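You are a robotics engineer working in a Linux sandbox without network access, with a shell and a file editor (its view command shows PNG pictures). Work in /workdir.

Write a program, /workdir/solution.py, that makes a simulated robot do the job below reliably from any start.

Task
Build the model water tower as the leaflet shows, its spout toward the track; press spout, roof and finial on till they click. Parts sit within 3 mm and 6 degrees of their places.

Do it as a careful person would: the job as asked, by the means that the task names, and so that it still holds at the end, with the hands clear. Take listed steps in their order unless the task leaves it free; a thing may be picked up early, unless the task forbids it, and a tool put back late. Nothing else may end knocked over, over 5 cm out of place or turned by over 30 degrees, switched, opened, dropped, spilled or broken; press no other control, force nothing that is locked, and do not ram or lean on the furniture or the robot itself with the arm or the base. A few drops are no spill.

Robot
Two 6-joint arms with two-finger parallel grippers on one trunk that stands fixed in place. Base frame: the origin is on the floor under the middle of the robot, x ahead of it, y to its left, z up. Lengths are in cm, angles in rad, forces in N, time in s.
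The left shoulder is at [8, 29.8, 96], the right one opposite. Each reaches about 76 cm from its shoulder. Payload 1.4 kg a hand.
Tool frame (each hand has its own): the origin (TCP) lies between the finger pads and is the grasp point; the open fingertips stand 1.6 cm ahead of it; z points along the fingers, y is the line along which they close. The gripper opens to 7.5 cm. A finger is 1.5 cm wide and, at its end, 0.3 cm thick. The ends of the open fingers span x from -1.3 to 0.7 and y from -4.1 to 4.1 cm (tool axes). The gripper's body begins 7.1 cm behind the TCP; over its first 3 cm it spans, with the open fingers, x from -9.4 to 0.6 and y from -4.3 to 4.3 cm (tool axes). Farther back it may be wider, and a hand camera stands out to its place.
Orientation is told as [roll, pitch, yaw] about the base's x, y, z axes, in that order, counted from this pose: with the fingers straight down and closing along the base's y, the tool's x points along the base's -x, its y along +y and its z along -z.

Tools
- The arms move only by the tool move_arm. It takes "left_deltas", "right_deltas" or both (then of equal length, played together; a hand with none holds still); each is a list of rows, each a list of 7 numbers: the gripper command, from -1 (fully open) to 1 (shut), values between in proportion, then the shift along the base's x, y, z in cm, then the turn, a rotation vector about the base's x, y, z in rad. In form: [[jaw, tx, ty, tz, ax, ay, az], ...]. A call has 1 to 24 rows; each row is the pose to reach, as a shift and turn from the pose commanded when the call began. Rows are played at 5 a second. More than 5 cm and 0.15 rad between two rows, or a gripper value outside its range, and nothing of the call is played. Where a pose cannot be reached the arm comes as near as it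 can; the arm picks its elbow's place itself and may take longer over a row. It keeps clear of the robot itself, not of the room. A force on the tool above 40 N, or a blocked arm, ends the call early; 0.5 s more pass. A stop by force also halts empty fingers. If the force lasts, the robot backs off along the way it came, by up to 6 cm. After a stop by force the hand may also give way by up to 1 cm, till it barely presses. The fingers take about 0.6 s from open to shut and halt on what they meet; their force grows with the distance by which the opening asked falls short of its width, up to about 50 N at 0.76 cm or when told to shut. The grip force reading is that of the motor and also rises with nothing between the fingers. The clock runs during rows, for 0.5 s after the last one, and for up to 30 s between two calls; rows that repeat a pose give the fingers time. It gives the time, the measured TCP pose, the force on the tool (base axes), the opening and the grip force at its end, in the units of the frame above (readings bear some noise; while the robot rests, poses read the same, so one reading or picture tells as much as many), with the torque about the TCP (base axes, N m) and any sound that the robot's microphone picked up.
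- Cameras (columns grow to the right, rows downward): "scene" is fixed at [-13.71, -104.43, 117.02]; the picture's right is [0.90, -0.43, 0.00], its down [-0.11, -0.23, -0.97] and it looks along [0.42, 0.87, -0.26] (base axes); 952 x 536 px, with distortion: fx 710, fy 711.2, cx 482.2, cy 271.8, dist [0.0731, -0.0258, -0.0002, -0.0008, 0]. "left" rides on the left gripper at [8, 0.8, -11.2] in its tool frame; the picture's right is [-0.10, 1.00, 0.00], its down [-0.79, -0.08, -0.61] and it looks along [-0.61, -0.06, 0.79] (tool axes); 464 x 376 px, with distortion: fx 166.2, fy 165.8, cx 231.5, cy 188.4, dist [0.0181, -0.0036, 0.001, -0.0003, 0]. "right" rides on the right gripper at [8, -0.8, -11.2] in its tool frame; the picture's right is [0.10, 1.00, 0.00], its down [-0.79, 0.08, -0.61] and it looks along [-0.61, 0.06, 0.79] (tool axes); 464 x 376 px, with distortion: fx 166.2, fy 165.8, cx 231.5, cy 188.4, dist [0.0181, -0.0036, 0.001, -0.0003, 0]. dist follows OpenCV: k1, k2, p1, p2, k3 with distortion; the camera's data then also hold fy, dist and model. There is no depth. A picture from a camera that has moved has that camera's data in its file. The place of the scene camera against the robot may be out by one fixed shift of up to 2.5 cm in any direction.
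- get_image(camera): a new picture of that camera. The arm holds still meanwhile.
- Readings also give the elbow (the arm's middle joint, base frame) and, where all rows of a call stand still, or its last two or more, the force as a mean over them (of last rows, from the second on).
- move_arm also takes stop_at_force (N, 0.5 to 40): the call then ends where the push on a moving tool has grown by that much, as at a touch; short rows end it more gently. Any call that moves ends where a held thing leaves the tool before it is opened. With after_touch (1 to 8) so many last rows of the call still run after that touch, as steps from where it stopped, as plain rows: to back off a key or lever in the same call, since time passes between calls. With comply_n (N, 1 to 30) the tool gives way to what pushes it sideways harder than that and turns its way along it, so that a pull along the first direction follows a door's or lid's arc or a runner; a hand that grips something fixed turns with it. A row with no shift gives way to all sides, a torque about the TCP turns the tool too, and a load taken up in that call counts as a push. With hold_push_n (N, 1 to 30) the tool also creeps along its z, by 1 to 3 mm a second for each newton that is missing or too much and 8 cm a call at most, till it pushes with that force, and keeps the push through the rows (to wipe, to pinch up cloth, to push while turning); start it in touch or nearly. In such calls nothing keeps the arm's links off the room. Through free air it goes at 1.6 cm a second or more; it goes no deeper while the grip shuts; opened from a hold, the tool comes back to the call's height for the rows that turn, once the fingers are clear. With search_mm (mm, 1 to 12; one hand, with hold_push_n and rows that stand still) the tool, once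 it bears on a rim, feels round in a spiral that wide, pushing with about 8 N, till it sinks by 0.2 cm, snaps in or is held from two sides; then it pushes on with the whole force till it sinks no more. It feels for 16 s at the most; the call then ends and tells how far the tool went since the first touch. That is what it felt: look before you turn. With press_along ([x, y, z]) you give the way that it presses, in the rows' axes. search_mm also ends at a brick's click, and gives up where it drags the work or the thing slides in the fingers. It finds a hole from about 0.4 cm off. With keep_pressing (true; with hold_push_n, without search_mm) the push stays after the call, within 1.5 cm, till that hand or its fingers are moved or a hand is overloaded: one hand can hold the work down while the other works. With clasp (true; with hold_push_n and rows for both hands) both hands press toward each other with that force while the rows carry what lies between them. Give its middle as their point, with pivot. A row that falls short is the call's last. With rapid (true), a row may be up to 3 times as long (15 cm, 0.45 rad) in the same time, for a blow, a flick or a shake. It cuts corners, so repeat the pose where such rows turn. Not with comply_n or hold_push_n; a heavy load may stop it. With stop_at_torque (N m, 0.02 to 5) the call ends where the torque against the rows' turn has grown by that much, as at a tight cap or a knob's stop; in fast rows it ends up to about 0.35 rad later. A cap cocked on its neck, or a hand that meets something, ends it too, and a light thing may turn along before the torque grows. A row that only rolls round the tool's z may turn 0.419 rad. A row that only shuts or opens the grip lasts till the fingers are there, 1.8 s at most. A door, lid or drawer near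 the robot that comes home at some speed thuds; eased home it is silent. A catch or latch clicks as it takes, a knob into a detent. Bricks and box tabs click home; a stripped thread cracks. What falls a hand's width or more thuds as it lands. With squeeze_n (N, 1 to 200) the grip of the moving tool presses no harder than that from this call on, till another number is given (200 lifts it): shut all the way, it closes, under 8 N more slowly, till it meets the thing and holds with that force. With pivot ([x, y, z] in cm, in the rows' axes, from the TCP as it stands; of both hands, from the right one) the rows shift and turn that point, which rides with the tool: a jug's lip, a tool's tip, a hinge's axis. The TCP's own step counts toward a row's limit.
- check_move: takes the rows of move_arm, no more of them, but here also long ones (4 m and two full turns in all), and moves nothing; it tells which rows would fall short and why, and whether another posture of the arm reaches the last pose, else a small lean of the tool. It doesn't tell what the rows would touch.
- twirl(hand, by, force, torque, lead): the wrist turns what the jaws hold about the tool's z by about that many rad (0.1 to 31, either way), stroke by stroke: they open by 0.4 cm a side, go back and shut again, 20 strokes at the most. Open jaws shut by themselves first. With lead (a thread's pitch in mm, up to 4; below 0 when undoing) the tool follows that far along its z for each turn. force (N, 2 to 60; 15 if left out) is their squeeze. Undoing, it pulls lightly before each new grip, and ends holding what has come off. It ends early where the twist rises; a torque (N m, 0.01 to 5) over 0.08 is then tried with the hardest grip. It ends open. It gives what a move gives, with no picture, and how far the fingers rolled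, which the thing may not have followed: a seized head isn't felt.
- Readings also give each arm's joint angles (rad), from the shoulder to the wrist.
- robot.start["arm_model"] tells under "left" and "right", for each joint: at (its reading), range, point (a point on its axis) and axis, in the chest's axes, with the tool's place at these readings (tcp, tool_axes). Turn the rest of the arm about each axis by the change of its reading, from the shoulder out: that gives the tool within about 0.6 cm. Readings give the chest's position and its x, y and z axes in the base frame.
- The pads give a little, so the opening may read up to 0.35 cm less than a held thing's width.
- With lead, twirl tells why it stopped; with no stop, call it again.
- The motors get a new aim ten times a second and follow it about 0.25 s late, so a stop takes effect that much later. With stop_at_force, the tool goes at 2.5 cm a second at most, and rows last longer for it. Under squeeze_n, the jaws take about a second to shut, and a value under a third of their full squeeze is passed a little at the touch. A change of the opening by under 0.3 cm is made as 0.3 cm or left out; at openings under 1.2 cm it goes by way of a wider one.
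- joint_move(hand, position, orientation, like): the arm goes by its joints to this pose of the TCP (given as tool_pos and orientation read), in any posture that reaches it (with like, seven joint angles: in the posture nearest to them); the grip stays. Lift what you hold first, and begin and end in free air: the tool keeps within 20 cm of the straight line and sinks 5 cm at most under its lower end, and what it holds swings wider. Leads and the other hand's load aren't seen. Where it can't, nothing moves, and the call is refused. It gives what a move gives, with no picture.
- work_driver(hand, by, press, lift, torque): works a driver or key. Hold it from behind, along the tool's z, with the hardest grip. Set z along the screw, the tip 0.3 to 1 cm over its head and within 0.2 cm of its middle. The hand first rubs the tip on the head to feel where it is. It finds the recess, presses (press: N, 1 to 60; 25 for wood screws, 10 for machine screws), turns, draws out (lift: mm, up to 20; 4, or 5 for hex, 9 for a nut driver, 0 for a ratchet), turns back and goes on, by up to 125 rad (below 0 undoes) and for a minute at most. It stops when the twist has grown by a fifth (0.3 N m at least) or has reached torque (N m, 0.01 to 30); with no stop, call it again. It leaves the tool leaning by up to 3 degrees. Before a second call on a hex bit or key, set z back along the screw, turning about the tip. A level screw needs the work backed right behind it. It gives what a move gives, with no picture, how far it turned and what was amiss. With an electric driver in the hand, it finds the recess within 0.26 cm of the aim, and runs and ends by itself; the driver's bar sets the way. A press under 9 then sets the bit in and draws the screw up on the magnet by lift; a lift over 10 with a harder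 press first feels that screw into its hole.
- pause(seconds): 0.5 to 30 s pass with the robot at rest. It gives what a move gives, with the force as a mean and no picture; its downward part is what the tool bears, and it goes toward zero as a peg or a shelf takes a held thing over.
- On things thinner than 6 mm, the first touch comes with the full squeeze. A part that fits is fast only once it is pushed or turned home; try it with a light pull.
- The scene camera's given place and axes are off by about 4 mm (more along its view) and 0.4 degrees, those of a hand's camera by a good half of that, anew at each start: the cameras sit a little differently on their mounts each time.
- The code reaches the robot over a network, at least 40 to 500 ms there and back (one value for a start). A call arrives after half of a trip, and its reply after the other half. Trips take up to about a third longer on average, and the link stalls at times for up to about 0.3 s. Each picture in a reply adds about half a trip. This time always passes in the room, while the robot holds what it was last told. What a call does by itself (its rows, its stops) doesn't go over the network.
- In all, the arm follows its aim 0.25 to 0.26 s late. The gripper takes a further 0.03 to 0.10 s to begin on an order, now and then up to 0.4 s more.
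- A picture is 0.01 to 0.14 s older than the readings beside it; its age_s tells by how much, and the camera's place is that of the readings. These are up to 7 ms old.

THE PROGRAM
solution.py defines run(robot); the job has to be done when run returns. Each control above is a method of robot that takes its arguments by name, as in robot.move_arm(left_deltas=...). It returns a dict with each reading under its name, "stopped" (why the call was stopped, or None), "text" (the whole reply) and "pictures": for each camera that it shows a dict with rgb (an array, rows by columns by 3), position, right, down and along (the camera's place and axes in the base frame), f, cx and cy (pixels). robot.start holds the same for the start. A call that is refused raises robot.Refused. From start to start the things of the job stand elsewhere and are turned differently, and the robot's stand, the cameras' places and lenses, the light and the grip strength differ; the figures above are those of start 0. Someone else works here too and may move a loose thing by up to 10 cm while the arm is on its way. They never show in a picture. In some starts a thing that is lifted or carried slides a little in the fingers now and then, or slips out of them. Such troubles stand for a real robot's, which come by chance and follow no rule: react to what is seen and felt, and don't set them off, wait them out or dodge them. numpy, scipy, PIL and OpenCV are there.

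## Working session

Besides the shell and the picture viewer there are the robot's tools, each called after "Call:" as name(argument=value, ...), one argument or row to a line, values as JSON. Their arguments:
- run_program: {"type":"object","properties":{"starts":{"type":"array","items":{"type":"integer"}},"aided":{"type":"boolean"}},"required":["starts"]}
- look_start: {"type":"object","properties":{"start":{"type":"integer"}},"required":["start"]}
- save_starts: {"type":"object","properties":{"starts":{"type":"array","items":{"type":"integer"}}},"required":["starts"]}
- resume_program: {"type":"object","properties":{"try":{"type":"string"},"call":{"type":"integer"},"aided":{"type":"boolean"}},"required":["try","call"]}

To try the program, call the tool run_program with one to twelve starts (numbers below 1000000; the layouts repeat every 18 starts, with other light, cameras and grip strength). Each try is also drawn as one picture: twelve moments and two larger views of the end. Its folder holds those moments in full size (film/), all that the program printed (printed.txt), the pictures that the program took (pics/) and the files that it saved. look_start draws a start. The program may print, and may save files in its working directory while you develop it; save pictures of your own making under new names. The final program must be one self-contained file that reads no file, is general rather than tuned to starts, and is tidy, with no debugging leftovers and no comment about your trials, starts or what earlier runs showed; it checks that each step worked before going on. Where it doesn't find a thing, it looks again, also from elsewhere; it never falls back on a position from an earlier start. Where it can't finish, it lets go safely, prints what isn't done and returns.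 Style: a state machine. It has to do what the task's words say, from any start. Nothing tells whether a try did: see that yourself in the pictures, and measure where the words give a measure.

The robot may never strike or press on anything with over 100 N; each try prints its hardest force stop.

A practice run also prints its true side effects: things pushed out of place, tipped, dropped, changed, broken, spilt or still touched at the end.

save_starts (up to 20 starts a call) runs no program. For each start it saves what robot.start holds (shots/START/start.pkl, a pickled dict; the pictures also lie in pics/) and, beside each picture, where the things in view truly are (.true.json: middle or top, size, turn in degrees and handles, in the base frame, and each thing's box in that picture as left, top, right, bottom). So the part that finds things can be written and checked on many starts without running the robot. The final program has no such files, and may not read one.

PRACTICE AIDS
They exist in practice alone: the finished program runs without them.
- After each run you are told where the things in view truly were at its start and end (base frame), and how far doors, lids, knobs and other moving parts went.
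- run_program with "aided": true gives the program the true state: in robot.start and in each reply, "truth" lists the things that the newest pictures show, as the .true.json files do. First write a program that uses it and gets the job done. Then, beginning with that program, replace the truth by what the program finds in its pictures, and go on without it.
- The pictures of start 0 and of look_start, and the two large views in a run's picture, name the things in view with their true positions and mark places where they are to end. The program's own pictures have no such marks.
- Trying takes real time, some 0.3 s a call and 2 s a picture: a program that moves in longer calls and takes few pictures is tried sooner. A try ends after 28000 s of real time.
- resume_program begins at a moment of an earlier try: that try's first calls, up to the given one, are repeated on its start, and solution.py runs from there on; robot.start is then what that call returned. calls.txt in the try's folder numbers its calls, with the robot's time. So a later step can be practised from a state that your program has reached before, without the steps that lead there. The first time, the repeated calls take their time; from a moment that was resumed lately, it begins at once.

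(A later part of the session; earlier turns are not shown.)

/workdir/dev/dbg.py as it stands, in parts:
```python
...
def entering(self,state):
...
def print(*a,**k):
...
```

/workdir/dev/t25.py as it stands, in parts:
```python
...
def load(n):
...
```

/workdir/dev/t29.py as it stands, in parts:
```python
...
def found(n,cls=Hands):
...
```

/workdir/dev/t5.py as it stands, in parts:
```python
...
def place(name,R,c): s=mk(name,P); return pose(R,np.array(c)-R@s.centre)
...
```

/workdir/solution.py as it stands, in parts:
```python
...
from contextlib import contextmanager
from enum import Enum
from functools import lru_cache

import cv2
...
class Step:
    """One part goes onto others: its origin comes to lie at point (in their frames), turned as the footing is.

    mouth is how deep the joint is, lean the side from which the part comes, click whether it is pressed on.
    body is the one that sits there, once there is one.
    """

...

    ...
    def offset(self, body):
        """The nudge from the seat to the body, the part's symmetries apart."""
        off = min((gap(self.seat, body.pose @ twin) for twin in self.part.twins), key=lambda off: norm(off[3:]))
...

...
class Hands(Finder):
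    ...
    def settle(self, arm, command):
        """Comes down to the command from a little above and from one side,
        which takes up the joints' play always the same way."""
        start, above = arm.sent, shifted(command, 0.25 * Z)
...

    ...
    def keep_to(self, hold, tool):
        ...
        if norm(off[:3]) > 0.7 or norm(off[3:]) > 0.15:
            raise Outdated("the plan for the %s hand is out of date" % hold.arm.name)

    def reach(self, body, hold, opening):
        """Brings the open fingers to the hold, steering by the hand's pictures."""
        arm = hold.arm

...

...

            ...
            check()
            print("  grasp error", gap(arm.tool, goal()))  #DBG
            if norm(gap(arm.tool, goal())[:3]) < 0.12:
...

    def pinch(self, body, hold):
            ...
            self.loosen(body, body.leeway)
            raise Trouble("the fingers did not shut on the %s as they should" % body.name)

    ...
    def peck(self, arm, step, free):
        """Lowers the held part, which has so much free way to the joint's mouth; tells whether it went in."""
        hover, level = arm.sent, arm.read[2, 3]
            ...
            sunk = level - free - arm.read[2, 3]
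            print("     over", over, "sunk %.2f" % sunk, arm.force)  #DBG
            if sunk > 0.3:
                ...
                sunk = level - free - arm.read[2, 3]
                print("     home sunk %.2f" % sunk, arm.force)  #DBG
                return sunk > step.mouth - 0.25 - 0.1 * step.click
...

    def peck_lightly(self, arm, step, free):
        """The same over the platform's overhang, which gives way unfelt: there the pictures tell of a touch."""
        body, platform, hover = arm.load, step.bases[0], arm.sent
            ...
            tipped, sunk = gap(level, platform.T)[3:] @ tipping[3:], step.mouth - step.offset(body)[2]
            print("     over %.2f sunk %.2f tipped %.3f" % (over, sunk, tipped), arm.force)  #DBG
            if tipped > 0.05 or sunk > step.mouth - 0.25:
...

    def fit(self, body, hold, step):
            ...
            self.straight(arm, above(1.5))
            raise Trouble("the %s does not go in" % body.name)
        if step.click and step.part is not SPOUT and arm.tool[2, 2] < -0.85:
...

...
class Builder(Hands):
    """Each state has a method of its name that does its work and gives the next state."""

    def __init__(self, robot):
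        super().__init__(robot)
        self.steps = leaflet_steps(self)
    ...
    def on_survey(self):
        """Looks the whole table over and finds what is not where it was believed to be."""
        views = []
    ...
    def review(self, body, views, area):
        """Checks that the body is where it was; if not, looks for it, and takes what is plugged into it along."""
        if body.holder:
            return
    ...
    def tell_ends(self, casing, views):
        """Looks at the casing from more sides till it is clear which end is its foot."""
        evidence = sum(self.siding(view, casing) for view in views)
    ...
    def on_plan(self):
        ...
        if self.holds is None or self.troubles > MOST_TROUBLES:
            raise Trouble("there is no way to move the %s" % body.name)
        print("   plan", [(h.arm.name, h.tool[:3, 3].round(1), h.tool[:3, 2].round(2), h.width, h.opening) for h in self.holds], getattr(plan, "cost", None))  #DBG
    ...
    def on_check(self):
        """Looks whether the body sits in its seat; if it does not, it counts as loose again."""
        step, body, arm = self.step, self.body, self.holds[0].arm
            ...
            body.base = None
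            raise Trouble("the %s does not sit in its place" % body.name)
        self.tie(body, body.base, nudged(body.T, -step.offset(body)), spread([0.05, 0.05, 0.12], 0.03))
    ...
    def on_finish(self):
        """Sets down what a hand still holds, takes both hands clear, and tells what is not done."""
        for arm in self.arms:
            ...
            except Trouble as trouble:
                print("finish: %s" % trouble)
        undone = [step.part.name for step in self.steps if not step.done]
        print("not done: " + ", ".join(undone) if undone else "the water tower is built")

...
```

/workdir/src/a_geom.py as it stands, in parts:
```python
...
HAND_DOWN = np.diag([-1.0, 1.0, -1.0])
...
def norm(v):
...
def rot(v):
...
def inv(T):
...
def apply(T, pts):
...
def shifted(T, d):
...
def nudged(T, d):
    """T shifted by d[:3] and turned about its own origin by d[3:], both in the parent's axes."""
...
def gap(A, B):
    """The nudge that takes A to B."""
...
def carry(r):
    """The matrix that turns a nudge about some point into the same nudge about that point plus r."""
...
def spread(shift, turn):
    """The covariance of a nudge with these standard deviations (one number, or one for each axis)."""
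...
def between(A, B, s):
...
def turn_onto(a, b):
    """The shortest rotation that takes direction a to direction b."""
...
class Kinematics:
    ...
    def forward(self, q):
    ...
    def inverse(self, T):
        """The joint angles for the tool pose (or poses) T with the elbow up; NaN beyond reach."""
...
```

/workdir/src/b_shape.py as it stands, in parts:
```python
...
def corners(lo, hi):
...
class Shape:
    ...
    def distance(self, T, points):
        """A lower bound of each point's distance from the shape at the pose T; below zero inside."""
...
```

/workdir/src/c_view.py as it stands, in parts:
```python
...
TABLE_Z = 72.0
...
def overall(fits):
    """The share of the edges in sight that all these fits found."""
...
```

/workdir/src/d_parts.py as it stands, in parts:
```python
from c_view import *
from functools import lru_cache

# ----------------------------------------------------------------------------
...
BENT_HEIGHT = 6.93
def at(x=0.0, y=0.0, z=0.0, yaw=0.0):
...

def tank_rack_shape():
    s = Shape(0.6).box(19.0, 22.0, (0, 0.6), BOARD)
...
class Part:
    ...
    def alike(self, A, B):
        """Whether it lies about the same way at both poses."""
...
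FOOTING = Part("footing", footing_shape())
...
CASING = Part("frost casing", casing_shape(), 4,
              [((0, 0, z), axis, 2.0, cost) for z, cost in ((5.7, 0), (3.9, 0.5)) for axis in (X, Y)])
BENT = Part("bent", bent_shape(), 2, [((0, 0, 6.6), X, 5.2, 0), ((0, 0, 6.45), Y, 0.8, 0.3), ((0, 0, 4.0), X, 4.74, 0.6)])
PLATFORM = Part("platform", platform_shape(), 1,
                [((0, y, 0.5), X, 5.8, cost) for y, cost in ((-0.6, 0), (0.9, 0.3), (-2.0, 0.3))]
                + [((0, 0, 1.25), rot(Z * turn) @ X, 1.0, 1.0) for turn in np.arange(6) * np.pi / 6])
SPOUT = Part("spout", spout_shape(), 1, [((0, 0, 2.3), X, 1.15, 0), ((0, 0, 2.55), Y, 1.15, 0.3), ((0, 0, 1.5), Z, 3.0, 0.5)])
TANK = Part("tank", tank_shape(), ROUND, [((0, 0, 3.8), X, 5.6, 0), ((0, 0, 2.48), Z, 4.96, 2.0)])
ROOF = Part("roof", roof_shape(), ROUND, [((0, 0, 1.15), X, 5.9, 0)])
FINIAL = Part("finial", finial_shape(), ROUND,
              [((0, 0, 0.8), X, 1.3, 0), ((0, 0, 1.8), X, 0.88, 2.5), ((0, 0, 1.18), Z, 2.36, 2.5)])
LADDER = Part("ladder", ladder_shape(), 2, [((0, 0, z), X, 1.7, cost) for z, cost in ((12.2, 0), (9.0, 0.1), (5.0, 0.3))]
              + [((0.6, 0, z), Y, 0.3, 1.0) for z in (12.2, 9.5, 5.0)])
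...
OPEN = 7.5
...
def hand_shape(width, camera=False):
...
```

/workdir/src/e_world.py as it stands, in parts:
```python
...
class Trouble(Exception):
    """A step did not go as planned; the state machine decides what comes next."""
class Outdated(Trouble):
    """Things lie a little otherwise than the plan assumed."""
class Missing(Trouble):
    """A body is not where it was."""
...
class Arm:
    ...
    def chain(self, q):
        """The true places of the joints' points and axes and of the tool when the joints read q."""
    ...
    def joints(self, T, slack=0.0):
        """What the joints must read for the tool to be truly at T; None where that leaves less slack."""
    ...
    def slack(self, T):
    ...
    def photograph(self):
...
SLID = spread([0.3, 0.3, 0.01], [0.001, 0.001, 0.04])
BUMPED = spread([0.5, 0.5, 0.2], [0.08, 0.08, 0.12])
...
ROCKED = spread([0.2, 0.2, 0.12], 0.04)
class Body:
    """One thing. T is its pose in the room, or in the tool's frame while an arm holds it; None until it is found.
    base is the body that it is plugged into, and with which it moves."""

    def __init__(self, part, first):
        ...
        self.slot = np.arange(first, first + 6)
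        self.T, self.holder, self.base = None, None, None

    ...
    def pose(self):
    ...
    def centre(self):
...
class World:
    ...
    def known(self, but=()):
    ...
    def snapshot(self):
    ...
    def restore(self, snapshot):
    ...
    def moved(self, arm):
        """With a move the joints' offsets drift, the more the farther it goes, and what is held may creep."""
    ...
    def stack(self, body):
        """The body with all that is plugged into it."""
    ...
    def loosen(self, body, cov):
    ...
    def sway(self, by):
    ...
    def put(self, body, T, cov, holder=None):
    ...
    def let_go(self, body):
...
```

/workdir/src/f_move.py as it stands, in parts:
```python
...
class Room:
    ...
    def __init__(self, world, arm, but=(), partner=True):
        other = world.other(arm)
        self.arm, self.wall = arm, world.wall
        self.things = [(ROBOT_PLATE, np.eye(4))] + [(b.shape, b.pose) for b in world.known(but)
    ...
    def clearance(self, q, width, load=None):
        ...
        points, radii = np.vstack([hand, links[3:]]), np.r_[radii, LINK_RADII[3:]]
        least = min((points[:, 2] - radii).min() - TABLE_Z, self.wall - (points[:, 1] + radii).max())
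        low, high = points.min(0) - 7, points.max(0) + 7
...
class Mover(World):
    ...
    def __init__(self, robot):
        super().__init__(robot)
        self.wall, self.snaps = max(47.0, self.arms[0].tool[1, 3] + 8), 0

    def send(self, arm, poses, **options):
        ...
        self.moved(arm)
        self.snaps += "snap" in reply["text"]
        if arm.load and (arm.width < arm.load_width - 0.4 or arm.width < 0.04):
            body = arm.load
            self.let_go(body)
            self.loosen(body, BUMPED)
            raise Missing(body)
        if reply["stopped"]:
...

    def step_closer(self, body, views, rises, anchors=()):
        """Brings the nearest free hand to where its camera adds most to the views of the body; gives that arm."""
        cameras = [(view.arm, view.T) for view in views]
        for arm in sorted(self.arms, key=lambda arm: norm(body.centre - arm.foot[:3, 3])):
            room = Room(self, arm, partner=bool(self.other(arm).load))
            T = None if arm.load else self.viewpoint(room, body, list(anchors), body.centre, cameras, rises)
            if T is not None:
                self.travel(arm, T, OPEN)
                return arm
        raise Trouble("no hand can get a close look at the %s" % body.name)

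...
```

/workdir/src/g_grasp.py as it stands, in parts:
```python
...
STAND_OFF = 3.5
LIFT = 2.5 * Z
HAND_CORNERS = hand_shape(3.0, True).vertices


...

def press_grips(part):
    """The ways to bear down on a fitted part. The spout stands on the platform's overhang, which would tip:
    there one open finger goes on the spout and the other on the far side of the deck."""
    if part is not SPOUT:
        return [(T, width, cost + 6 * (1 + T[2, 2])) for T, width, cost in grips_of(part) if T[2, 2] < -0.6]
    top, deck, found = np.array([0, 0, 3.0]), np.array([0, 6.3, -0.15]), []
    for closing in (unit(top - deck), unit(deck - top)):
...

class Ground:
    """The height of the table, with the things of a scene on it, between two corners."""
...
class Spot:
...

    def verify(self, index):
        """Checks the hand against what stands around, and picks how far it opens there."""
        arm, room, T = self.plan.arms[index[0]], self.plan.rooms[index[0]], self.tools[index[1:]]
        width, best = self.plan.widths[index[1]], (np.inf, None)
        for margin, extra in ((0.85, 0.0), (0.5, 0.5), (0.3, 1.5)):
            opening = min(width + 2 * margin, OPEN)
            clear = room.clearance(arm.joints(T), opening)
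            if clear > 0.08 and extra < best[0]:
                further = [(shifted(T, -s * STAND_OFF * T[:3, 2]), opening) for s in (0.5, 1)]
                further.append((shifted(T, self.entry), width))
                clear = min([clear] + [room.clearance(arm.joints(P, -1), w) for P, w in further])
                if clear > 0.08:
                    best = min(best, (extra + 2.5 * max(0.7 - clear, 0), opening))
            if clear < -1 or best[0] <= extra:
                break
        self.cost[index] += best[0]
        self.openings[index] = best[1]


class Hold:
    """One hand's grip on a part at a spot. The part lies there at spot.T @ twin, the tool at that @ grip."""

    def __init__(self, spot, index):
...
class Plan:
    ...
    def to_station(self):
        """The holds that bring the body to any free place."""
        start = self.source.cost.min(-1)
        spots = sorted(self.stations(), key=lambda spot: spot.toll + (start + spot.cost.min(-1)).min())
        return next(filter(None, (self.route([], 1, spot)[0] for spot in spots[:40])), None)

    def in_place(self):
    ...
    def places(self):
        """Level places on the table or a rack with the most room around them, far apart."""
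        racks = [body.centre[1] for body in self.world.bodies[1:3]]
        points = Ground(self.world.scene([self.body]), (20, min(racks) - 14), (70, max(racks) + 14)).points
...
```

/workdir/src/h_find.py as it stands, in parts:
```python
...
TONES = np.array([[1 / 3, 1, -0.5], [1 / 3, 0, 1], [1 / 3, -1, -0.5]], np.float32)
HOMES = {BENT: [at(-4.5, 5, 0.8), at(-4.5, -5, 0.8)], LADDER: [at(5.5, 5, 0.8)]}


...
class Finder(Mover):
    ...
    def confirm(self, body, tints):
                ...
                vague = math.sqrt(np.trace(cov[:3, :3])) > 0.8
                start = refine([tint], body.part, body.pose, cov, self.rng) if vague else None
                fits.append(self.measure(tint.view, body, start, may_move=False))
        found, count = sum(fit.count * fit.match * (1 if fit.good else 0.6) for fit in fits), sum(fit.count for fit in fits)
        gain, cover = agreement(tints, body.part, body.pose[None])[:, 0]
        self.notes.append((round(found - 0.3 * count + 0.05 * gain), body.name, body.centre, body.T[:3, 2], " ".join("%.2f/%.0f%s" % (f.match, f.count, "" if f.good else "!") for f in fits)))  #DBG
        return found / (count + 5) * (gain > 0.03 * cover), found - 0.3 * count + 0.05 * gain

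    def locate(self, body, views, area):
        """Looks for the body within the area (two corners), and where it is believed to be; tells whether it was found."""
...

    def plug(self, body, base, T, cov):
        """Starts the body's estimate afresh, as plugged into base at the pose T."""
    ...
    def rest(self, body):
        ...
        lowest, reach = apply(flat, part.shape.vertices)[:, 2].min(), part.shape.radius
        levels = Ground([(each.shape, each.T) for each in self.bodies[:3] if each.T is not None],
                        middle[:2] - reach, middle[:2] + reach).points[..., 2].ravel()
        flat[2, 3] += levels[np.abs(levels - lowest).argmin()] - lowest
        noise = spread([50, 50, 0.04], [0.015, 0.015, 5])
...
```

```bash
cd /workdir; python - <<'E'
def sub(f,a,b):
    s=open(f).read(); assert s.count(a)==1,(f,a,s.count(a)); open(f,'w').write(s.replace(a,b))
sub('src/f_move.py','''            self.let_go(body)
            self.loosen(body, BUMPED)
            raise Missing(body)''','''            self.let_go(body)
            body.T = body.T if body.base else None
            raise Missing(body)''')
f='src/g_grasp.py'
s=open(f).read()
a=s.index('def press_grips'); b=s.index('class Ground')
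s=s[:a]+'''def press_grips(part):
    """The grips that are steep enough to bear down on a fitted part."""
    return [(T, width, cost + 6 * (1 + T[2, 2])) for T, width, cost in grips_of(part) if T[2, 2] < STEEP - 0.05]


'''+s[b:]
s=s.replace('LIFT = 2.5 * Z\n','LIFT = 2.5 * Z\nSTEEP = -0.8\n')
a=s.index('    def verify('); b=s.index('class Hold')
s=s[:a]+'''    def verify(self, index):
        """Checks the hand against the part and what stands around, and picks how far it opens there."""
        plan, T = self.plan, self.tools[index[1:]]
        arm, room, grip, width = plan.arms[index[0]], plan.rooms[index[0]], plan.grips[index[1]], plan.widths[index[1]]
        cost, self.openings[index] = np.inf, None
        for margin in (0.85, 0.5, 0.3):
            opening = min(width + 2 * margin, OPEN)
            clear = min(hand_shape(round(opening, 2)).distance(backed(grip, back), plan.body.part.skin).min() + 0.1
                        for back in (0, 1, 2))
            for P, w in ((T, opening), (backed(T, STAND_OFF / 2), opening), (backed(T, STAND_OFF), opening),
                         (shifted(T, self.entry), width)):
                if clear > 0.08:
                    clear = min(clear, room.clearance(arm.joints(P, -1), w))
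            extra = 2.5 * max(0.7 - clear, 0) + (0.85 - margin) ** 2 + 2 * (clear < 0.2)
            if clear > 0.08 and extra < cost:
                cost, self.openings[index] = extra, opening
            if clear < -1 or clear > margin - 0.2:
                break
        self.cost[index] += cost


'''+s[b:]
s=s.replace('''        """The holds that bring the body to any free place."""
        start = self.source.cost.min(-1)
        spots = sorted(self.stations(), key=lambda spot: spot.toll + (start + spot.cost.min(-1)).min())
        return next(filter(None, (self.route([], 1, spot)[0] for spot in spots[:40])), None)
''','''        """The holds that bring the body to any free place; at worst it is left there turned as it is."""
        start, turn = self.source.cost.min(-1), pose(self.source.T[:3, :3])
        spots = sorted(self.stations(), key=lambda spot: spot.toll + (start + spot.cost.min(-1)).min())[:40]
        points = apply(turn, self.body.shape.vertices)
        under = np.append(points.mean(0)[:2], points[:, 2].min())
        spots += [Spot(self, shifted(turn, place - under + up * Z)) for up in (0, 1) for place in self.places()]
        return next(filter(None, (self.route([], 1, spot)[0] for spot in spots)), None)
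''')
s=s.replace('''racks = [body.centre[1] for body in self.world.bodies[1:3]]''','''racks = [self.world.trestle_rack.centre[1], self.world.tank_rack.centre[1]]''')
open(f,'w').write(s)
E
python - <<'E'
import pickle
d=pickle.load(open('/workdir/tmp/found3.pkl','rb')); print(type(d),len(d),type(d[0]),type(d[0][0]), d[2].shape)
E
cat dev/t26.py | head -40; ls runs/017_start3 runs/018_start9 runs/019_start0; cat runs/018_start9/calls.txt | wc -l
```

```text
<class 'tuple'> 3 <class 'list'> <class 'numpy.ndarray'> (126, 126)
# reference state from truth
from t23 import *
from harness import Pk
import h_find; h_find.print=lambda *a:None
for n in map(int,[a for a in sys.argv[1:] if a!='q']):
    r=Replay(n); w=Finder(r); V=shots(r,w); fill(w,r.things,np.random.default_rng(0))
    TR={b:min([x for x in r.things if TRUE[x['name']]==b.name] or [None],key=lambda x:x and norm(x['centre']-b.centre)) for b in w.known()}
    loose=[b for b in w.known() if TR[b] and TR[b]['tilt']>0]; saved={b:b.T for b in loose}
    for b in w.known(): w.put(b,b.T,spread(.04,.006) if b.part is not LEAFLET else spread([1,1,.1],[.002,.002,.02]))
    for b in loose: b.T=None
    cal=[w.bodies[0]]+[b for b in w.known() if b.part in (TANK,BENT,PLATFORM,CASING,ROOF)]
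    for rnd in range(2):
      for i in (4,9,3,7,8,2,5,6,0,1):
        with w.recalling(V[i]):
            for b in cal[:1 if rnd==0 else 99]:
                f=w.measure(V[i],b,may_move=False) if rnd or V[i].inside(V[i].project(b.centre),30) else None
    out=[]
    for b in sorted(loose,key=lambda b:-b.shape.radius):
        c=np.array(TR[b]['centre']); tints=w.tints(V,7); best=None; snap=w.snapshot()
        for T,s,see in w.propose(b,tints,(c[:2]-3,c[:2]+3))+[(saved[b],0,w.clearest(tints,c,3))]:
            if abs(np.degrees(angle(T[:3,2],Z))-TR[b]['tilt'])>20: continue
            T=shifted(T,c-apply(T,b.shape.centre)); m=w.confirm(b,T,see)-norm(b.centre-c)*.3
            if best is None or m>best[0]: best=(m,w.snapshot())
            w.restore(snap)
        w.restore(best[1]); out.append('%s %.2f %.2f'%(b.name[-6:],best[0],norm(b.centre-c)))
    ms=[]
    for v in V:
        with w.recalling(v):
            fs=[Fit(v,b.shape,b.T,spread(.15,.01),w.scene([b]),w.hands(v.arm),w.rng) for b in w.bodies[:3]]; ms.append([f.match if f.count>60 else np.nan for f in fs])
    print(n,np.nanmean(ms,0),' | '.join(out),flush=True)
    Pk(open('/workdir/tmp/ref%d.pkl'%n,'wb')).dump(([b.T for b in w.bodies],[a.error for a in w.arms],w.cov))
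runs/017_start3:
calls.txt
film
film.png
moves.pkl
pics
printed.txt
solution.py
survey.pkl

runs/018_start9:
calls.txt
film
film.png
moves.pkl
pics
printed.txt
solution.py
survey.pkl

runs/019_start0:
calls.txt
ck0000.pkl
ck0020.pkl
ck0031.pkl
ck0044.pkl
ck0078.pkl
ck0080.pkl
ck0085.pkl
ck0103.pkl
ck0125.pkl
ck0127.pkl
film
film.png
o
pics
printed.txt
solution.py
17
```

```bash
cd /workdir; python - <<'E'
def sub(f,a,b):
    s=open(f).read(); assert s.count(a)==1,(f,a,s.count(a)); open(f,'w').write(s.replace(a,b))
f='src/h_find.py'
sub(f,'''                start = refine([tint], body.part, body.pose, cov, self.rng) if vague else None
                fits.append(self.measure(tint.view, body, start, may_move=False))
''','''                hint = (refine([tint], body.part, body.pose, cov, self.rng), spread(0.5, 0.04)) if vague else None
                fits.append(self.measure(tint.view, body, hint))
''')
s=open(f).read()
a=s.index('    def locate('); b=s.index('    def plug(')
s=s[:a]+'''    def ground(self, body, area):
        """What the body may lie on within the area (two corners)."""
        under = self.landmarks + self.stack(self.footing)[1:] if body.part.pinches else []
        return Ground([(each.shape, each.T) for each in self.known(self.stack(body)) if each in under], *area)

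    def locate(self, body, views, area, seat=None):
        """Looks for the body where it is believed to be, in its seat, and within the area; tells whether it is found."""
        part, before, finds, tried = body.part, self.snapshot(), [(0.0, None)], []
        self.notes = []  #DBG
        tints, ground = self.tints(views, 7 if part.pinches else 22, self.stack(body)), self.ground(body, area)

        def weigh(seeing, trust):
            match, merit = self.confirm(body, seeing)
            merit *= trust * (0.3 if any(norm(body.centre - decoy) < 2 for decoy in body.decoys) else 1)
            if match > 0.38 and ground.lift(part, body.T[None])[0] > -1.5:
                finds.append((merit, self.snapshot()))
            self.restore(before)
            return merit

        if body.T is not None:
            weigh(self.clearest(tints, body.centre, 4), 1.2)
            print("      believed", *self.notes[0])  #DBG
        if seat is not None:
            self.put(body, seat, spread(0.15, 0.03))
            weigh(self.clearest(tints, body.centre, 4), 1.2)
        if part.pinches:
            rough, fine = spread([0.1 * part.shape.radius + 0.1] * 2 + [0.3], 0.1), spread([0.3, 0.3, 0.2], 0.08)
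        else:
            rough = spread([0.01 * part.shape.radius ** 2] * 2 + [0.01], [0.001, 0.001, 0.12])
            fine = spread([3, 3, 0.02], [0.001, 0.001, 0.1])
        places = self.suspects(part, tints, ground)
        merits = np.zeros(len(places))
        for turn, (i, (seeing, poses)) in itertools.product(range(10 if part.pinches else 4), enumerate(places)):
            weak = turn >= (2 if part.pinches else 1) and merits[i] < 0.5 * max(merit for merit, _ in finds)
            if turn >= len(poses) or weak or (turn >= 4 and merits[i] <= 0):
                continue
            T = refine(seeing, part, poses[turn], rough, self.rng, ground)
            if not any(part.alike(T, other) for other in tried):
                tried.append(T)
                self.put(body, T, fine)
                merits[i] = max(merits[i], weigh(seeing, 1.15 if T[2, 2] > 0.9 else 1))
        best = max(finds, key=lambda find: find[0])[1]
        [print("      found" if best else "      NOT found", *note) for note in sorted(self.notes, key=lambda n: -n[0])[:2 * bool(part.pinches)]]  #DBG
        self.restore(best or before)
        return bool(best)

'''+s[b:]
open(f,'w').write(s)
sub(f,'''        levels = Ground([(each.shape, each.T) for each in self.bodies[:3] if each.T is not None],
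                        middle[:2] - reach, middle[:2] + reach).points[..., 2].ravel()
''','''        levels = self.ground(body, (middle[:2] - reach, middle[:2] + reach)).points[..., 2].ravel()
''')
sub('src/e_world.py','''    base is the body that it is plugged into, and with which it moves."""''','''    base is the body that it is plugged into, and with which it moves; decoys are places where it was sought in vain."""''')
sub('src/e_world.py','self.T, self.holder, self.base = None, None, None','self.T, self.holder, self.base, self.decoys = None, None, None, []')
f='src/f_move.py'
sub(f,'self.arm, self.wall = arm, world.wall','self.arm, self.wall, self.floor = arm, world.wall, TABLE_Z')
sub(f,'.min() - TABLE_Z, self.wall','.min() - self.floor, self.wall')
sub(f,'''    def step_closer(self, body, views, rises, anchors=()):
        """Brings the nearest free hand to where its camera adds most to the views of the body; gives that arm."""
''','''    def close_view(self, body, views, rises, focus=(), anchors=(), floor=TABLE_Z):
        """The view that adds most to these views of the body, by the nearest free hand, which keeps above floor."""
''')
sub(f,'''            T = None if arm.load else self.viewpoint(''','''            room.floor = floor
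            T = None if arm.load else self.viewpoint(''')
sub(f,'''                self.travel(arm, T, OPEN)
                return arm
''','''                self.travel(arm, T, OPEN)
                return self.look([arm], focus)[0]
''')
E
cat > src/i_hands.py <<'E'
from h_find import *

# ----------------------------------------------------------------------------
# The leaflet's steps
# ----------------------------------------------------------------------------
MOST_PRESSES = 4


class Step:
    """One part goes onto others: its origin comes to lie at point (in their frames), turned as the footing is.

    mouth is how deep the joint is, side where the part comes from, click whether it is pressed on.
    body is the one that has been put there, checked whether it was seen to sit, failed the holds that went wrong.
    """

    def __init__(self, world, part, onto, point, mouth, side=0.0, click=False):
        self.part, self.point, self.mouth, self.side, self.click = part, np.array(point, float), mouth, side, click
        self.footing, self.bases = world.footing, [body for body in world.bodies if body.part is onto]
        self.base = self.bases[0] if len(self.bases) == 1 else self.footing
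        self.anchors = list(dict.fromkeys(self.bases + [self.footing]))
        self.body, self.checked, self.clicked, self.presses, self.failed = None, False, False, 0, []

    @property
    def to_press(self):
        return self.click and not self.clicked and self.presses < MOST_PRESSES

    @property
    def done(self):
        return bool(self.body) and self.checked and not self.to_press

    @property
    def seat(self):
        return pose(self.footing.T[:3, :3], np.mean([apply(base.T, self.point) for base in self.bases], 0))

    @property
    def entry(self):
        return self.footing.T[:3, :3] @ [0, self.side, self.mouth + 1.7]

    def offset(self, body):
        """The nudge from the seat to the body, the part's symmetries apart."""
        off = min((gap(self.seat, body.pose @ twin) for twin in self.part.twins), key=lambda off: norm(off[3:]))
        return off * [1, 1, 1, 1, 1, not self.part.round]

    def sits(self, body):
        off, proud = self.offset(body), 0.15 * (self.click and not self.clicked)
        return norm(off[:2]) < 0.3 and -0.3 < off[2] < 0.25 + proud and norm(off[3:]) < 0.1 + proud

    def aims(self):
        """Where to aim the part beside its seat, try after try (cm, cm, rad of yaw): a widening spiral."""
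        vertices = self.part.shape.vertices
        foot = np.linalg.norm(vertices[vertices[:, 2] < 0.1], axis=1).max()
        yield from (np.zeros(3), np.zeros(3))
        for i in range(1, 15):
            yield np.r_[0.055 * math.sqrt(i) * rot(2.4 * i * Z)[:2, 0], 0.04 / foot * (i % 3 - 1)]


def leaflet_steps(world):
    return [Step(world, CASING, FOOTING, (0, 0, -0.8), 0.8),
            Step(world, BENT, FOOTING, (0, -2.1, -0.8), 0.8, side=-1.2),
            Step(world, BENT, FOOTING, (0, 2.1, -0.8), 0.8, side=1.2),
            Step(world, PLATFORM, BENT, (0, 0, BENT_HEIGHT), 0.62),
            Step(world, SPOUT, PLATFORM, (0, -3.9, 0.78), 0.87, click=True),
            Step(world, TANK, PLATFORM, (0, 0, 0.78), 0.72, side=0.6),
            Step(world, ROOF, TANK, (0, 0, 4.26), 0.7, click=True),
            Step(world, FINIAL, ROOF, (0, 0, 3.04), 0.46, click=True),
            Step(world, LADDER, FOOTING, (0, 3.7, -0.8), 0.8, side=2.0)]


# ----------------------------------------------------------------------------
# Taking a part, setting it down, fitting it and pressing it home
# ----------------------------------------------------------------------------
JOINT_STIFFNESS = np.array([300, 355, 320, 15, 15, 12]) * 100.0  # N cm / rad
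CLICK_FORCE = 32.0
BRACE_FORCE = 11.0
OVERHANG = np.array([0, -2.5, 0])  # on the edge about which the platform tips under a load on the spout's peg
FINGERTIP = corners((-0.56, -0.26, 1.51), (0.62, 0.26, 1.51))
LOW_RISES = (0.3, 0.55, 0.85)


class Hands(Finder):
    def glide(self, arm, command, fastest):
        start = arm.sent
        self.send(arm, eased(lambda s: between(start, command, s), fastest) + [command])

    def steer(self, arm, T, fastest):
        """Moves the command by as much as the tool lacks of T."""
        self.glide(arm, nudged(arm.sent, gap(arm.tool, T)), fastest)

    def settle(self, arm, command):
        """Comes down to the command from a little above and from one side,
        which takes up the joints' play always the same way."""
        start, above = arm.sent, shifted(command, 0.25 * Z)
        aside = arm.kin.forward(arm.kin.inverse(above) + [0.007, 0, 0, 0, 0, 0])
        rows = [shifted(start, (above[2, 3] - start[2, 3]) * s * Z) for s in (0.5, 1) if start[2, 3] < above[2, 3] - 0.4]
        rows += eased(lambda s: between(rows[-1] if rows else start, aside, s), 0.8)
        self.send(arm, rows + [aside, above, shifted(command, 0.1 * Z), command, command])

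    def unload(self, arm):
        self.glide(arm, shifted(arm.sent, max(arm.read[2, 3] - arm.sent[2, 3], 0) * Z), 0.5)

    def withdraw(self, arm, opening):
        self.set_jaws(arm, opening)
        self.glide(arm, backed(arm.sent, STAND_OFF), 0.7)

    def keep_to(self, hold, tool):
        off = gap(hold.tool, tool)
        if norm(off[:3]) > 0.7 or norm(off[3:]) > 0.15:
            raise Outdated("the plan for the %s hand is out of date" % hold.arm.name)

    # -- taking and leaving
    def reach(self, body, hold):
        """Brings the open fingers to the hold, steering by the hand's pictures."""
        arm = hold.arm

        def goal():
            return body.pose @ hold.twin @ hold.grip

        def check():
            self.expect([arm], [body])
            self.keep_to(hold, goal())

        self.approach(arm, backed(goal(), STAND_OFF), [body], hold.opening)
        self.keep_to(hold, goal())
        self.travel(arm, backed(goal(), STAND_OFF), hold.opening)
        check()
        self.straight(arm, backed(goal(), 1.5))
        check()
        for _ in range(3):
            self.steer(arm, goal(), 0.6)
            check()
            print("  grasp error", gap(arm.tool, goal()))  #DBG
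            if norm(gap(arm.tool, goal())[:3]) < 0.12:
                break

    def grasp(self, body, hold):
        arm = hold.arm
        self.reach(body, hold)
        held, closing = inv(arm.tool) @ body.pose, (hold.twin @ hold.grip)[:3, 1]
        centred = pose(turn_onto(held[:3, :3] @ closing, Y)) @ held
        centred[1, 3] -= apply(centred @ hold.twin, hold.grip[:3, 3])[1]
        self.set_jaws(arm, 0, squeeze_n=15)
        self.set_jaws(arm, 0, squeeze_n=200)
        print("  shut", arm.width, hold.width, arm.force)  #DBG
        if not -0.4 < arm.width - hold.width < 0.2 or arm.width < 0.05:
            self.withdraw(arm, max(hold.opening, arm.width + 0.6))
            self.loosen(body, body.leeway)
            raise Trouble("the fingers did not shut on the %s as they should" % body.name)
        self.put(body, centred, spread([0.12, 0.05, 0.12], [0.02, 0.04, 0.02]), arm)

    def take(self, body, hold):
        self.grasp(body, hold)
        self.glide(hold.arm, shifted(hold.arm.sent, hold.spot.entry), 0.5)
        self.look([hold.arm], [body])

    def release(self, body, hold):
        self.unload(hold.arm)
        self.let_go(body)
        self.loosen(body, spread(0.08, 0.03))
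        self.withdraw(hold.arm, hold.opening)

    def set_down(self, body, hold):
        arm = hold.arm

        def tool(height):
            return shifted(hold.spot.T, height * Z) @ hold.twin @ inv(body.T)

        self.travel(arm, tool(2.5))
        self.look([arm], [body])
        self.keep_to(hold, tool(0))
        self.straight(arm, tool(0.6))
        self.look([arm], [body])
        self.settle(arm, nudged(arm.sent, gap(arm.tool, tool(0.25))))
        self.steer(arm, tool(-0.3), 0.15)
        print("  lowered", gap(arm.sent, arm.read)[:3], arm.force, gap(tool(0), arm.tool))  #DBG
        self.release(body, hold)

    # -- fitting
    def watch(self, arm, step, tools):
        """Brings the other arm's camera to where it best sees the held part over its seat,
        clear of this arm's tool poses to come."""
        other, joints = self.other(arm), [arm.joints(T, -1) for T in tools]
        room = Room(self, other)
        for q in joints:
            room.add_arm(arm, q, min(arm.width + 1.5, OPEN))
        with self.supposing({arm: (joints[0], arm.width)}):
            T = self.viewpoint(room, arm.load, step.anchors, step.seat[:3, 3] + step.mouth * Z, [(arm, arm.camera)],
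                               LOW_RISES)
        if T is None:
            self.park(other)
        else:
            self.travel(other, T, OPEN)

    def look_both(self, arm, bodies):
        return self.expect([self.other(arm), arm], bodies)

    def peck(self, arm, step, free):
        """Lowers the held part, which has so much free way to the joint's mouth; tells whether it went in."""
        hover, level = arm.sent, arm.read[2, 3]
        for over in (0.15, 0.4, 0.7):
            self.glide(arm, shifted(hover, -(free + over) * Z), 0.5)
            sunk = level - free - arm.read[2, 3]
            print("     over", over, "sunk %.2f" % sunk, arm.force)  #DBG
            if sunk > 0.3:
                self.glide(arm, shifted(hover, -(free + step.mouth + 0.3) * Z), 0.4)
                sunk = level - free - arm.read[2, 3]
                print("     home sunk %.2f" % sunk, arm.force)  #DBG
                return sunk > step.mouth - 0.25 - 0.1 * step.click
        return False

    def peck_lightly(self, arm, step, free):
        """The same over the platform's overhang, which gives way unfelt: there the pictures tell of a touch."""
        body, platform, hover, level = arm.load, self.platform, arm.sent, self.platform.T
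        tipping = carry(platform.centre - apply(level, OVERHANG)) @ np.r_[0, 0, 0, level[:3, 0]]
        for over in np.arange(0.05, step.mouth + 0.2, 0.12):
            self.glide(arm, shifted(hover, -(free + over) * Z), 0.2)
            self.loosen(platform, 0.06 ** 2 * np.outer(tipping, tipping))
            self.look_both(arm, [platform, body])
            tipped, sunk = gap(level, platform.T)[3:] @ tipping[3:], step.mouth - step.offset(body)[2]
            print("     over %.2f sunk %.2f tipped %.3f" % (over, sunk, tipped), arm.force)  #DBG
            if tipped > 0.05 or sunk > step.mouth - 0.25:
                break
        self.loosen(platform, (0.01 + tipped ** 2) * np.outer(tipping, tipping))
        self.tie(platform, None, level, spread(0.1, [0.01, 0.01, 0.03]))
        return sunk > 0.3

    def fit(self, body, hold, step):
        """Brings the held body over its seat and puts it in."""
        arm, both = hold.arm, step.bases + [body]

        def tool(shift, aim=np.zeros(3)):
            return nudged(step.seat, np.r_[shift + np.r_[aim[:2], 0], 0, 0, aim[2]]) @ hold.twin @ inv(body.T)

        def above(height, aim=np.zeros(3)):
            return tool((step.mouth + height) * Z, aim)

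        def check():
            self.look_both(arm, both)
            self.keep_to(hold, tool(0 * Z))
            if arm.read[2, 3] - arm.sent[2, 3] > 0.5:
                raise Trouble("the %s meets something above its seat" % body.name)

        self.sway(0.1)
        self.approach(arm, tool(step.entry), both)
        self.travel(arm, tool(step.entry))
        self.watch(arm, step, [above(0.3), backed(tool(0 * Z), STAND_OFF)])
        check()
        self.straight(arm, above(0.9))
        check()
        self.settle(arm, nudged(arm.sent, gap(arm.tool, above(0.45))))
        check()
        hover, last = nudged(arm.sent, gap(arm.tool, above(0.25))), np.zeros(3)
        for aim in step.aims():
            hover = nudged(hover, gap(above(0.25, last), above(0.25, aim)))
            for _ in range(5):
                self.settle(arm, hover)
                check()
                hover, last = nudged(hover, 0.6 * gap(arm.tool, above(0.25, aim))), aim
                print("  hover", aim, step.offset(body))  #DBG
                if norm(step.offset(body)[:2] - aim[:2]) < 0.08:
                    break
            peck = self.peck_lightly if step.part is SPOUT else self.peck
            went_in = peck(arm, step, step.offset(body)[2] - step.mouth)
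            self.loosen(body, spread(0.02, 0.006))
            self.loosen(self.footing, SLID / 100)
            self.sway(0.15)
            if went_in:
                return
        self.straight(arm, above(1.5))
        raise Trouble("the %s does not go in" % body.name)

    def straighten(self, arm, step):
        """With the top of the tower in hand, moves it till the trestle stands upright."""
        self.unload(arm)
        for _ in range(3):
            self.look([self.other(arm), arm], [self.platform] + step.bases)
            print("  lean %.2f" % self.lean)  #DBG
            if abs(self.lean) < 0.15:
                break
            self.glide(arm, shifted(arm.sent, -self.lean * self.footing.T[:3, 1]), 0.15)
            self.sway(self.lean)

    # -- pressing
    def bear(self, arm, start, point, force):
        """Bears straight down at point from the pose start: each joint is commanded as far beyond its place
        as it gives under that force."""
        q = arm.kin.inverse(shifted(start, min(arm.read[2, 3] - start[2, 3], 0) * Z))
        points, axes, _ = arm.chain(q)
        self.glide(arm, arm.kin.forward(q - force * np.cross(axes, point - points)[:, 2] / JOINT_STIFFNESS), 0.4)
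        print("     bear", arm.name, force, arm.force, gap(start, arm.read))  #DBG

    def brace_pose(self, arm):
        """A tool pose with the shut fingertips on the deck over the far bent, in the platform's frame."""
        turns, deck, options = np.arange(12) * np.pi / 6, self.platform.T, []
        for x, lean, azimuth, roll in itertools.product((0, -1.2, 1.2), (0.3, 0.5, 0.7, 0.9), turns, turns):
            R = rot(Z * azimuth) @ rot(Y * lean) @ rot(Z * roll) @ HAND_DOWN
            T = pose(R, [x, 2.1, 0.78] - min(FINGERTIP @ R.T, key=lambda corner: corner[2]))
            options.append((lean + 0.1 * abs(x), T))
        slacks = arm.slack(deck @ np.array([T for _, T in options]))
        costs = np.array([cost for cost, _ in options]) + 3 * np.maximum(0.28 - slacks, 0)
        room, best = Room(self, arm, [self.platform] + self.stack(self.footing)[1:]), (np.inf, None)
        for i in np.argsort(costs):
            T = deck @ options[i][1]
            if slacks[i] > 0.06 and costs[i] < best[0]:
                clear = min(room.clearance(arm.joints(P, -1), 0) for P in (T, backed(shifted(T, Z), 2)))
                cost = costs[i] + 0.3 * max(2.5 - clear, 0)
                best = (cost, options[i][1]) if clear > 0.8 and cost < best[0] else best
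        if best[1] is None:
            raise Trouble("the %s hand cannot hold the platform down" % arm.name)
        return best[1]

    def brace(self, arm):
        """Holds the platform down with the shut fingers, so that it does not tip under a load on its overhang."""
        T = self.brace_pose(arm)
        self.set_jaws(arm, 0)
        self.travel(arm, backed(shifted(self.platform.T @ T, Z), 2))
        for height, fastest in ((0.6, 0.7), (0.0, 0.2)):
            self.expect([self.other(arm), arm], [self.platform])
            self.steer(arm, shifted(self.platform.T @ T, height * Z), fastest)
        start = arm.read
        for force in np.linspace(3, BRACE_FORCE, 4):
            self.bear(arm, start, apply(arm.tool, 1.5 * Z), force)
        return start

    def press(self, body):
        """Bears down on the held body, harder and harder, till a click is heard; then eases off."""
        arm, other = body.holder, self.other(body.holder)
        braced = self.brace(other) if body.part is SPOUT else None
        start, self.snapped = arm.read, False
        for force in np.arange(4, CLICK_FORCE + 1, 4):
            self.bear(arm, start, body.centre, force)
            drift = gap(start, arm.read)
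            if self.snapped or arm.force[2] > CLICK_FORCE or norm(drift[:2]) > 0.6 or drift[2] < -1.8:
                break
        self.bear(arm, start, body.centre, 0)
        if braced is not None:
            self.glide(other, shifted(braced, 0.6 * Z), 0.4)
            self.withdraw(other, 0)
        self.loosen(body, spread(0.05, 0.01))
        self.sway(0.2)
E
cat > src/k_job.py <<'E'
from i_hands import *
from enum import Enum

# ----------------------------------------------------------------------------
# The state machine
# ----------------------------------------------------------------------------
State = Enum("State", "SURVEY CHOOSE INSPECT PLAN TAKE SET_DOWN FIT REGRIP PRESS RELEASE CHECK RECOVER FINISH")
MOST_TROUBLES = 16


class Builder(Hands):
    """Each state has a method of its name that does its work and gives the next state.

    step is the leaflet's step in hand, body the part that is worked on, hold the grip that the next state uses.
    """

    def __init__(self, robot):
        super().__init__(robot)
        self.steps = leaflet_steps(self)
        self.step = self.body = self.hold = self.trouble = None
        self.troubles, self.surveys, self.straightenings = 0, 0, 0

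    def build(self, state=State.SURVEY):
        while state:
            self.entering(state)  #DBG
            try:
                state = getattr(self, "on_" + state.name.lower())()
            except Trouble as trouble:
                print("%s: %s" % (state.name.lower(), trouble))
                if type(trouble) is Trouble and self.hold:
                    self.step.failed.append(self.hold)
                self.trouble, self.troubles = trouble, self.troubles + (0.5 if isinstance(trouble, Outdated) else 1)
                state = State.RECOVER if self.troubles <= MOST_TROUBLES else State.FINISH
            if self.snapped and self.step.click:
                self.step.clicked = True
            self.snapped = False

    # -- finding things
    def on_survey(self):
        """Looks the whole table over and finds what is not where it was believed to be."""
        views = []
        if not self.surveys:
            for arm in self.arms:
                views.append(self.photograph(arm))
                self.measure_fingers(views[-1])
        self.surveys += 1
        views += self.overview(self.surveys > 1)
        unseen = [body for body in self.landmarks + [self.leaflet] if not self.review(body, views, ((22, -48), (85, 52)))]
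        for view, body in itertools.product(views, self.landmarks):
            if body not in unseen:
                self.measure(view, body)
        for body in set(unseen) - {self.leaflet}:
            raise Missing(body)
        right, left = self.trestle_rack.T[1, 3], self.tank_rack.T[1, 3]
        self.wall = left + 31
        for body, slot in zip(self.bents + self.parts[-1:], RACK_SLOTS):
            if body.T is None and not self.step:
                self.plug(body, self.trestle_rack, self.trestle_rack.T @ slot, spread(0.1, 0.02))
        for body in sorted(self.parts, key=lambda body: (not body.base, -body.shape.radius * (body.part is not CASING or 0.7))):
            if not body.holder and not self.review(body, views, ((20, right - 18), (68, left + 22))):
                body.T, body.base = None, None
        return State.SURVEY if self.surveys == 1 and len(self.known()) < len(self.bodies) else State.CHOOSE

    def review(self, body, views, area):
        """Checks that the body is where it was; if not, looks for it, and takes what is plugged into it along.
        Tells whether its place is known."""
        gone = body.T is None
        if not gone:
            near = sorted(views, key=lambda view: norm(view.T[:3, 3] - body.centre))[:4]
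            self.follow(near, body)
            fits, gone = [view.fits[body] for view in near], absent(near, body)
            print("      review", body.name, " ".join("%.2f/%.0f%s" % (f.match, f.count, "" if f.good else "!") for f in fits))  #DBG
            if not gone and (body.base or overall(fits) > 0.55 or not body.part.pinches and overall(fits) > 0.45):
                return True
        before, riders = self.snapshot(), [(rider, inv(body.T) @ rider.T) for rider in self.stack(body)[1:]]
        for rider, _ in riders:
            rider.T = None
        if not self.locate(body, views, area, self.step.seat if body is self.body else None):
            self.restore(before)
            return not gone or bool(riders) and bool(body.part.pinches)
        for rider, T in riders:
            self.plug(rider, rider.base, body.T @ T, spread(0.05, 0.01))
        return True

    def on_choose(self):
        """Picks the first step that is not done, the body for it, and what it needs."""
        self.hold = None
        for step in self.steps:
            if step.body and not step.body.base:
                step.body, step.clicked = None, False
        step = next((step for step in self.steps if not step.done), None)
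        if step is None:
            if abs(self.lean) < 0.22 or self.straightenings == 3:
                return State.FINISH
            self.straightenings += 1
            step = max(self.steps, key=lambda step: step.seat[2, 3])
        held = next((arm.load for arm in self.arms if arm.load), None)
        spare = [body for body in self.parts if body.part is step.part and all(body is not s.body for s in self.steps)]
        self.step, self.body = step, held or step.body or min(spare, key=lambda body: body.T is None)
        if step.body and not step.checked:
            self.body = step.body
            return State.CHECK
        if self.body.T is None:
            raise Missing(self.body)
        return State.PLAN if held else State.REGRIP if step.body else State.INSPECT

    def on_inspect(self):
        """Takes a close look at the body and its neighbours, with the hand above it in case it is moved."""
        body, views, believed = self.body, [], self.body.centre
        floor = TABLE_Z if body.base else apply(body.T, body.shape.vertices)[:, 2].max() - 1
        for _ in range(2):
            views.append(self.close_view(body, views, (0.75, 1.05), floor=floor))
        area = believed[:2] - body.shape.radius - 2, believed[:2] + body.shape.radius + 2
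        near_seat = norm(believed - apply(self.step.seat, body.shape.centre)) < 2
        if not (self.review(body, views, area) if body.base else
                self.locate(body, views, area, self.step.seat if near_seat else None)):
            body.T, body.base = None, None
            body.decoys.append(believed)
            raise Missing(body)
        if norm(body.centre - believed) > 2.5:
            raise Outdated("the %s has moved" % body.name)
        if self.step.sits(body):
            return self.count_in(body)
        if not body.base:
            self.rest(body)
        for other in self.known([body]):
            if other in self.parts and not other.base and norm(other.centre - body.centre) < 12:
                self.follow(views, other)
        if body.part is CASING:
            self.tell_ends(body, views)
        return State.PLAN

    def tell_ends(self, casing, views):
        """Looks at the casing from more sides till it is clear which end is its foot."""
        evidence = sum(self.siding(view, casing) for view in views)
        rises = (0.3, 0.5) if abs(casing.T[2, 2]) > 0.7 else (1.0, 1.3)
        while abs(evidence) < 1 and len(views) < 6:
            views.append(self.close_view(casing, views[-2:], rises, [casing]))
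            evidence += self.siding(views[-1], casing)
        print("      upright", evidence, casing.T[:3, 2])  #DBG
        if evidence + 0.4 * casing.T[2, 2] < 0:
            self.reframe(casing, pose(rot(np.pi * X), casing.shape.high[2] * Z))

    # -- moving a part
    def on_plan(self):
        """Finds the holds that bring the body to its seat, or else to a free place."""
        body, step, self.hold = self.body, self.step, None
        plan = Plan(self, body, step.failed, grips_of(body.part))
        holds = plan.to_seat(step.seat, step.entry) if body.part is step.part else None
        direct = bool(holds) and len(holds) == 2
        if holds is None:
            holds, self.troubles = plan.to_station(), self.troubles + 1
        if holds is None or self.troubles > MOST_TROUBLES:
            raise Trouble("there is no way to move the %s" % body.name)
        print("   plan", [(h.arm.name, h.tool[:3, 3].round(1), h.tool[:3, 2].round(2), float(h.width), h.opening and float(h.opening)) for h in holds], getattr(plan, "cost", None))  #DBG
        self.hold = holds[bool(body.holder)]
        return State.TAKE if not body.holder else State.FIT if direct else State.SET_DOWN

    def on_take(self):
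        self.take(self.body, self.hold)
        return State.PLAN

    def on_set_down(self):
        self.set_down(self.body, self.hold)
        return State.CHOOSE

    def on_fit(self):
        self.fit(self.body, self.hold, self.step)
        return self.held_in_seat()

    def on_regrip(self):
        """Takes hold of a fitted body from above."""
        self.sway(0.1)
        holds = Plan(self, self.body, self.step.failed, press_grips(self.body.part)).in_place()
        if holds is None:
            self.step.presses += 1
            raise Trouble("there is no way to press the %s" % self.body.name)
        self.hold = holds[0]
        print("   plan", [(h.arm.name, h.tool[:3, 3].round(1), h.tool[:3, 2].round(2), h.width, h.opening) for h in holds[:1]])  #DBG
        self.grasp(self.body, self.hold)
        return self.held_in_seat()

    def held_in_seat(self):
        step = self.step
        step.body, step.checked, self.body.base = self.body, False, step.base
        return State.PRESS if step.to_press and not self.snapped and self.hold.arm.tool[2, 2] < STEEP else State.RELEASE

    def on_press(self):
        self.step.presses += 1
        self.press(self.body)
        if not self.snapped:
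            self.step.failed.append(self.hold)
        return State.RELEASE

    def on_release(self):
        if self.platform.base and self.body.part is not LADDER:
            self.straighten(self.hold.arm, self.step)
        self.release(self.body, self.hold)
        self.sway(0.15)
        return State.CHECK

    def on_check(self):
        """Looks whether the body sits in its seat; if it does not, it counts as loose again."""
        step, body, self.hold = self.step, self.body, None
        focus = [self.platform] * bool(self.platform.base) + step.bases + [body]
        near = [arm for arm in self.arms if norm(arm.camera[:3, 3] - body.centre) < 30]
        views = self.look(near, focus) if near else []
        print("  check", step.offset(body), "lean %.2f" % self.lean)  #DBG
        while len(views) < 2 or len(views) < 5 and not (seen(views, body) and step.sits(body)):
            self.loosen(body, ROCKED * (len(views) > 1))
            views.append(self.close_view(body, views[-2:], LOW_RISES, focus, step.anchors))
            print("  check", step.offset(body), "lean %.2f" % self.lean)  #DBG
        if not seen(views, body):
            body.base = None
            raise Missing(body)
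        if not step.sits(body) and not step.clicked:
            body.base = None
            raise Trouble("the %s does not sit in its place" % body.name)
        return self.count_in(body)

    def count_in(self, body):
        step = self.step
        step.body, step.checked, body.base = body, True, step.base
        self.tie(body, step.base, nudged(body.T, -step.offset(body)), spread([0.05, 0.05, 0.12], 0.03))
        return State.CHOOSE

    # -- when things go wrong, and the end
    def free_hands(self):
        """Eases both hands off, lets go of what is fitted, and gets them out of whatever they are near."""
        for arm in sorted(self.arms, key=lambda arm: not arm.load):
            near = Room(self, arm, [arm.load]).clearance(arm.q, arm.width, self.load_of(arm)) < 0.8
            if near or norm(gap(arm.sent, arm.read)[:3]) > 0.5:
                self.glide(arm, arm.read, 0.5)
            if arm.load and arm.load.base:
                opening = arm.width + 0.8
                self.let_go(arm.load)
                self.withdraw(arm, opening)
            elif near and arm.load:
                self.glide(arm, shifted(arm.sent, 1.5 * Z), 0.5)
            elif near:
                self.withdraw(arm, arm.width + 0.6)

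    def on_recover(self):
        self.hold, missing = None, isinstance(self.trouble, Missing)
        if self.step and not isinstance(self.trouble, Outdated):
            touched = any(norm(arm.tool[:3, 3] - self.step.seat[:3, 3]) < 14 for arm in self.arms)
            for step in self.steps:
                if touched and step.body in self.step.bases + [self.body]:
                    step.checked = False
            self.sway(0.2 * touched)
        self.free_hands()
        return State.SURVEY if missing or not self.step else State.CHOOSE

    def on_finish(self):
        """Sets down what a hand still holds, takes both hands clear, and tells what is not done."""
        for action in [self.free_hands] + [partial(act, arm) for act in (self.put_away, self.park) for arm in self.arms]:
            try:
                action()
            except Trouble as trouble:
                print("finish: %s" % trouble)
        undone = [step.part.name + (" (no click heard)" if step.done else "") for step in self.steps
                  if not step.done or step.click and not step.clicked]
        print("not done: " + ", ".join(undone) if undone else "the water tower is built")

    def put_away(self, arm):
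        holds = arm.load and Plan(self, arm.load, [], grips_of(arm.load.part)).to_station()
        if holds:
            self.set_down(arm.load, holds[1])


def run(robot):
    Builder(robot).build()
E
python - <<'E'
def sub(f,a,b):
    s=open(f).read(); assert s.count(a)==1,(f,a,s.count(a)); open(f,'w').write(s.replace(a,b))
sub('/workdir/src/k_job.py','from enum import Enum\n','from enum import Enum\nfrom functools import lru_cache, partial\n')
sub('/workdir/src/d_parts.py','from functools import lru_cache\n','from functools import lru_cache, partial\n')
sub('/workdir/src/h_find.py','HOMES = {BENT: [at(-4.5, 5, 0.8), at(-4.5, -5, 0.8)], LADDER: [at(5.5, 5, 0.8)]}\n','')
sub('/workdir/src/d_parts.py','def tank_rack_shape():','RACK_SLOTS = [at(-4.5, 5, 0.8), at(-4.5, -5, 0.8), at(5.5, 5, 0.8)]  # for the two bents and the ladder\n\n\ndef tank_rack_shape():')
sub('/workdir/src/f_move.py','self.wall, self.snaps = max(47.0, self.arms[0].tool[1, 3] + 8), 0','self.wall, self.snapped = max(47.0, self.arms[0].tool[1, 3] + 8), False')
sub('/workdir/src/f_move.py','self.snaps += "snap" in reply["text"]','self.snapped |= "snap" in reply["text"]')
sub('/workdir/src/i_hands.py','start, self.snapped = arm.read, False','start = arm.read')
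E
grep -n -B3 -A3 "fell short" runs/020_start7/log.txt | cut -c1-330
```

```text
338-== 378 PLAN platform  cpu 106
339-   plan [('left', array([36.8,  3. , 83.8]), array([-0.25, -0.3 , -0.92]), np.float64(0.88), None), ('left', array([36.6,  2.4, 82.7]), array([-0.34, -0.3 , -0.89]), np.float64(0.88), np.float64(1.88))] 0.8650593367320752
340-== 378 FIT platform  cpu 106
341:fit: the left arm fell short
342-== 379 RECOVER platform  cpu 106
343-== 380 CHOOSE platform  cpu 106
344-== 380 PLAN platform  cpu 106
--
385-== 421 PLAN platform  cpu 110
386-   plan [('left', array([36.8,  2.7, 84.1]), array([-0.38, -0.16, -0.91]), np.float64(0.86), None), ('left', array([36.2, 22.8, 75.2]), array([-0.22,  0.39, -0.89]), np.float64(0.86), np.float64(2.56)), ('left', array([35.8, 23.3, 75. ]), array([ 0.,  0., -1.]), np.float64(1.0), np.float64(2.7)), ('left', array([35.8,  1.8, 
387-== 421 SET_DOWN platform  cpu 114
388:set_down: the left arm fell short
389-== 424 RECOVER platform  cpu 114
390-== 425 CHOOSE platform  cpu 114
391-== 425 PLAN platform  cpu 114
```

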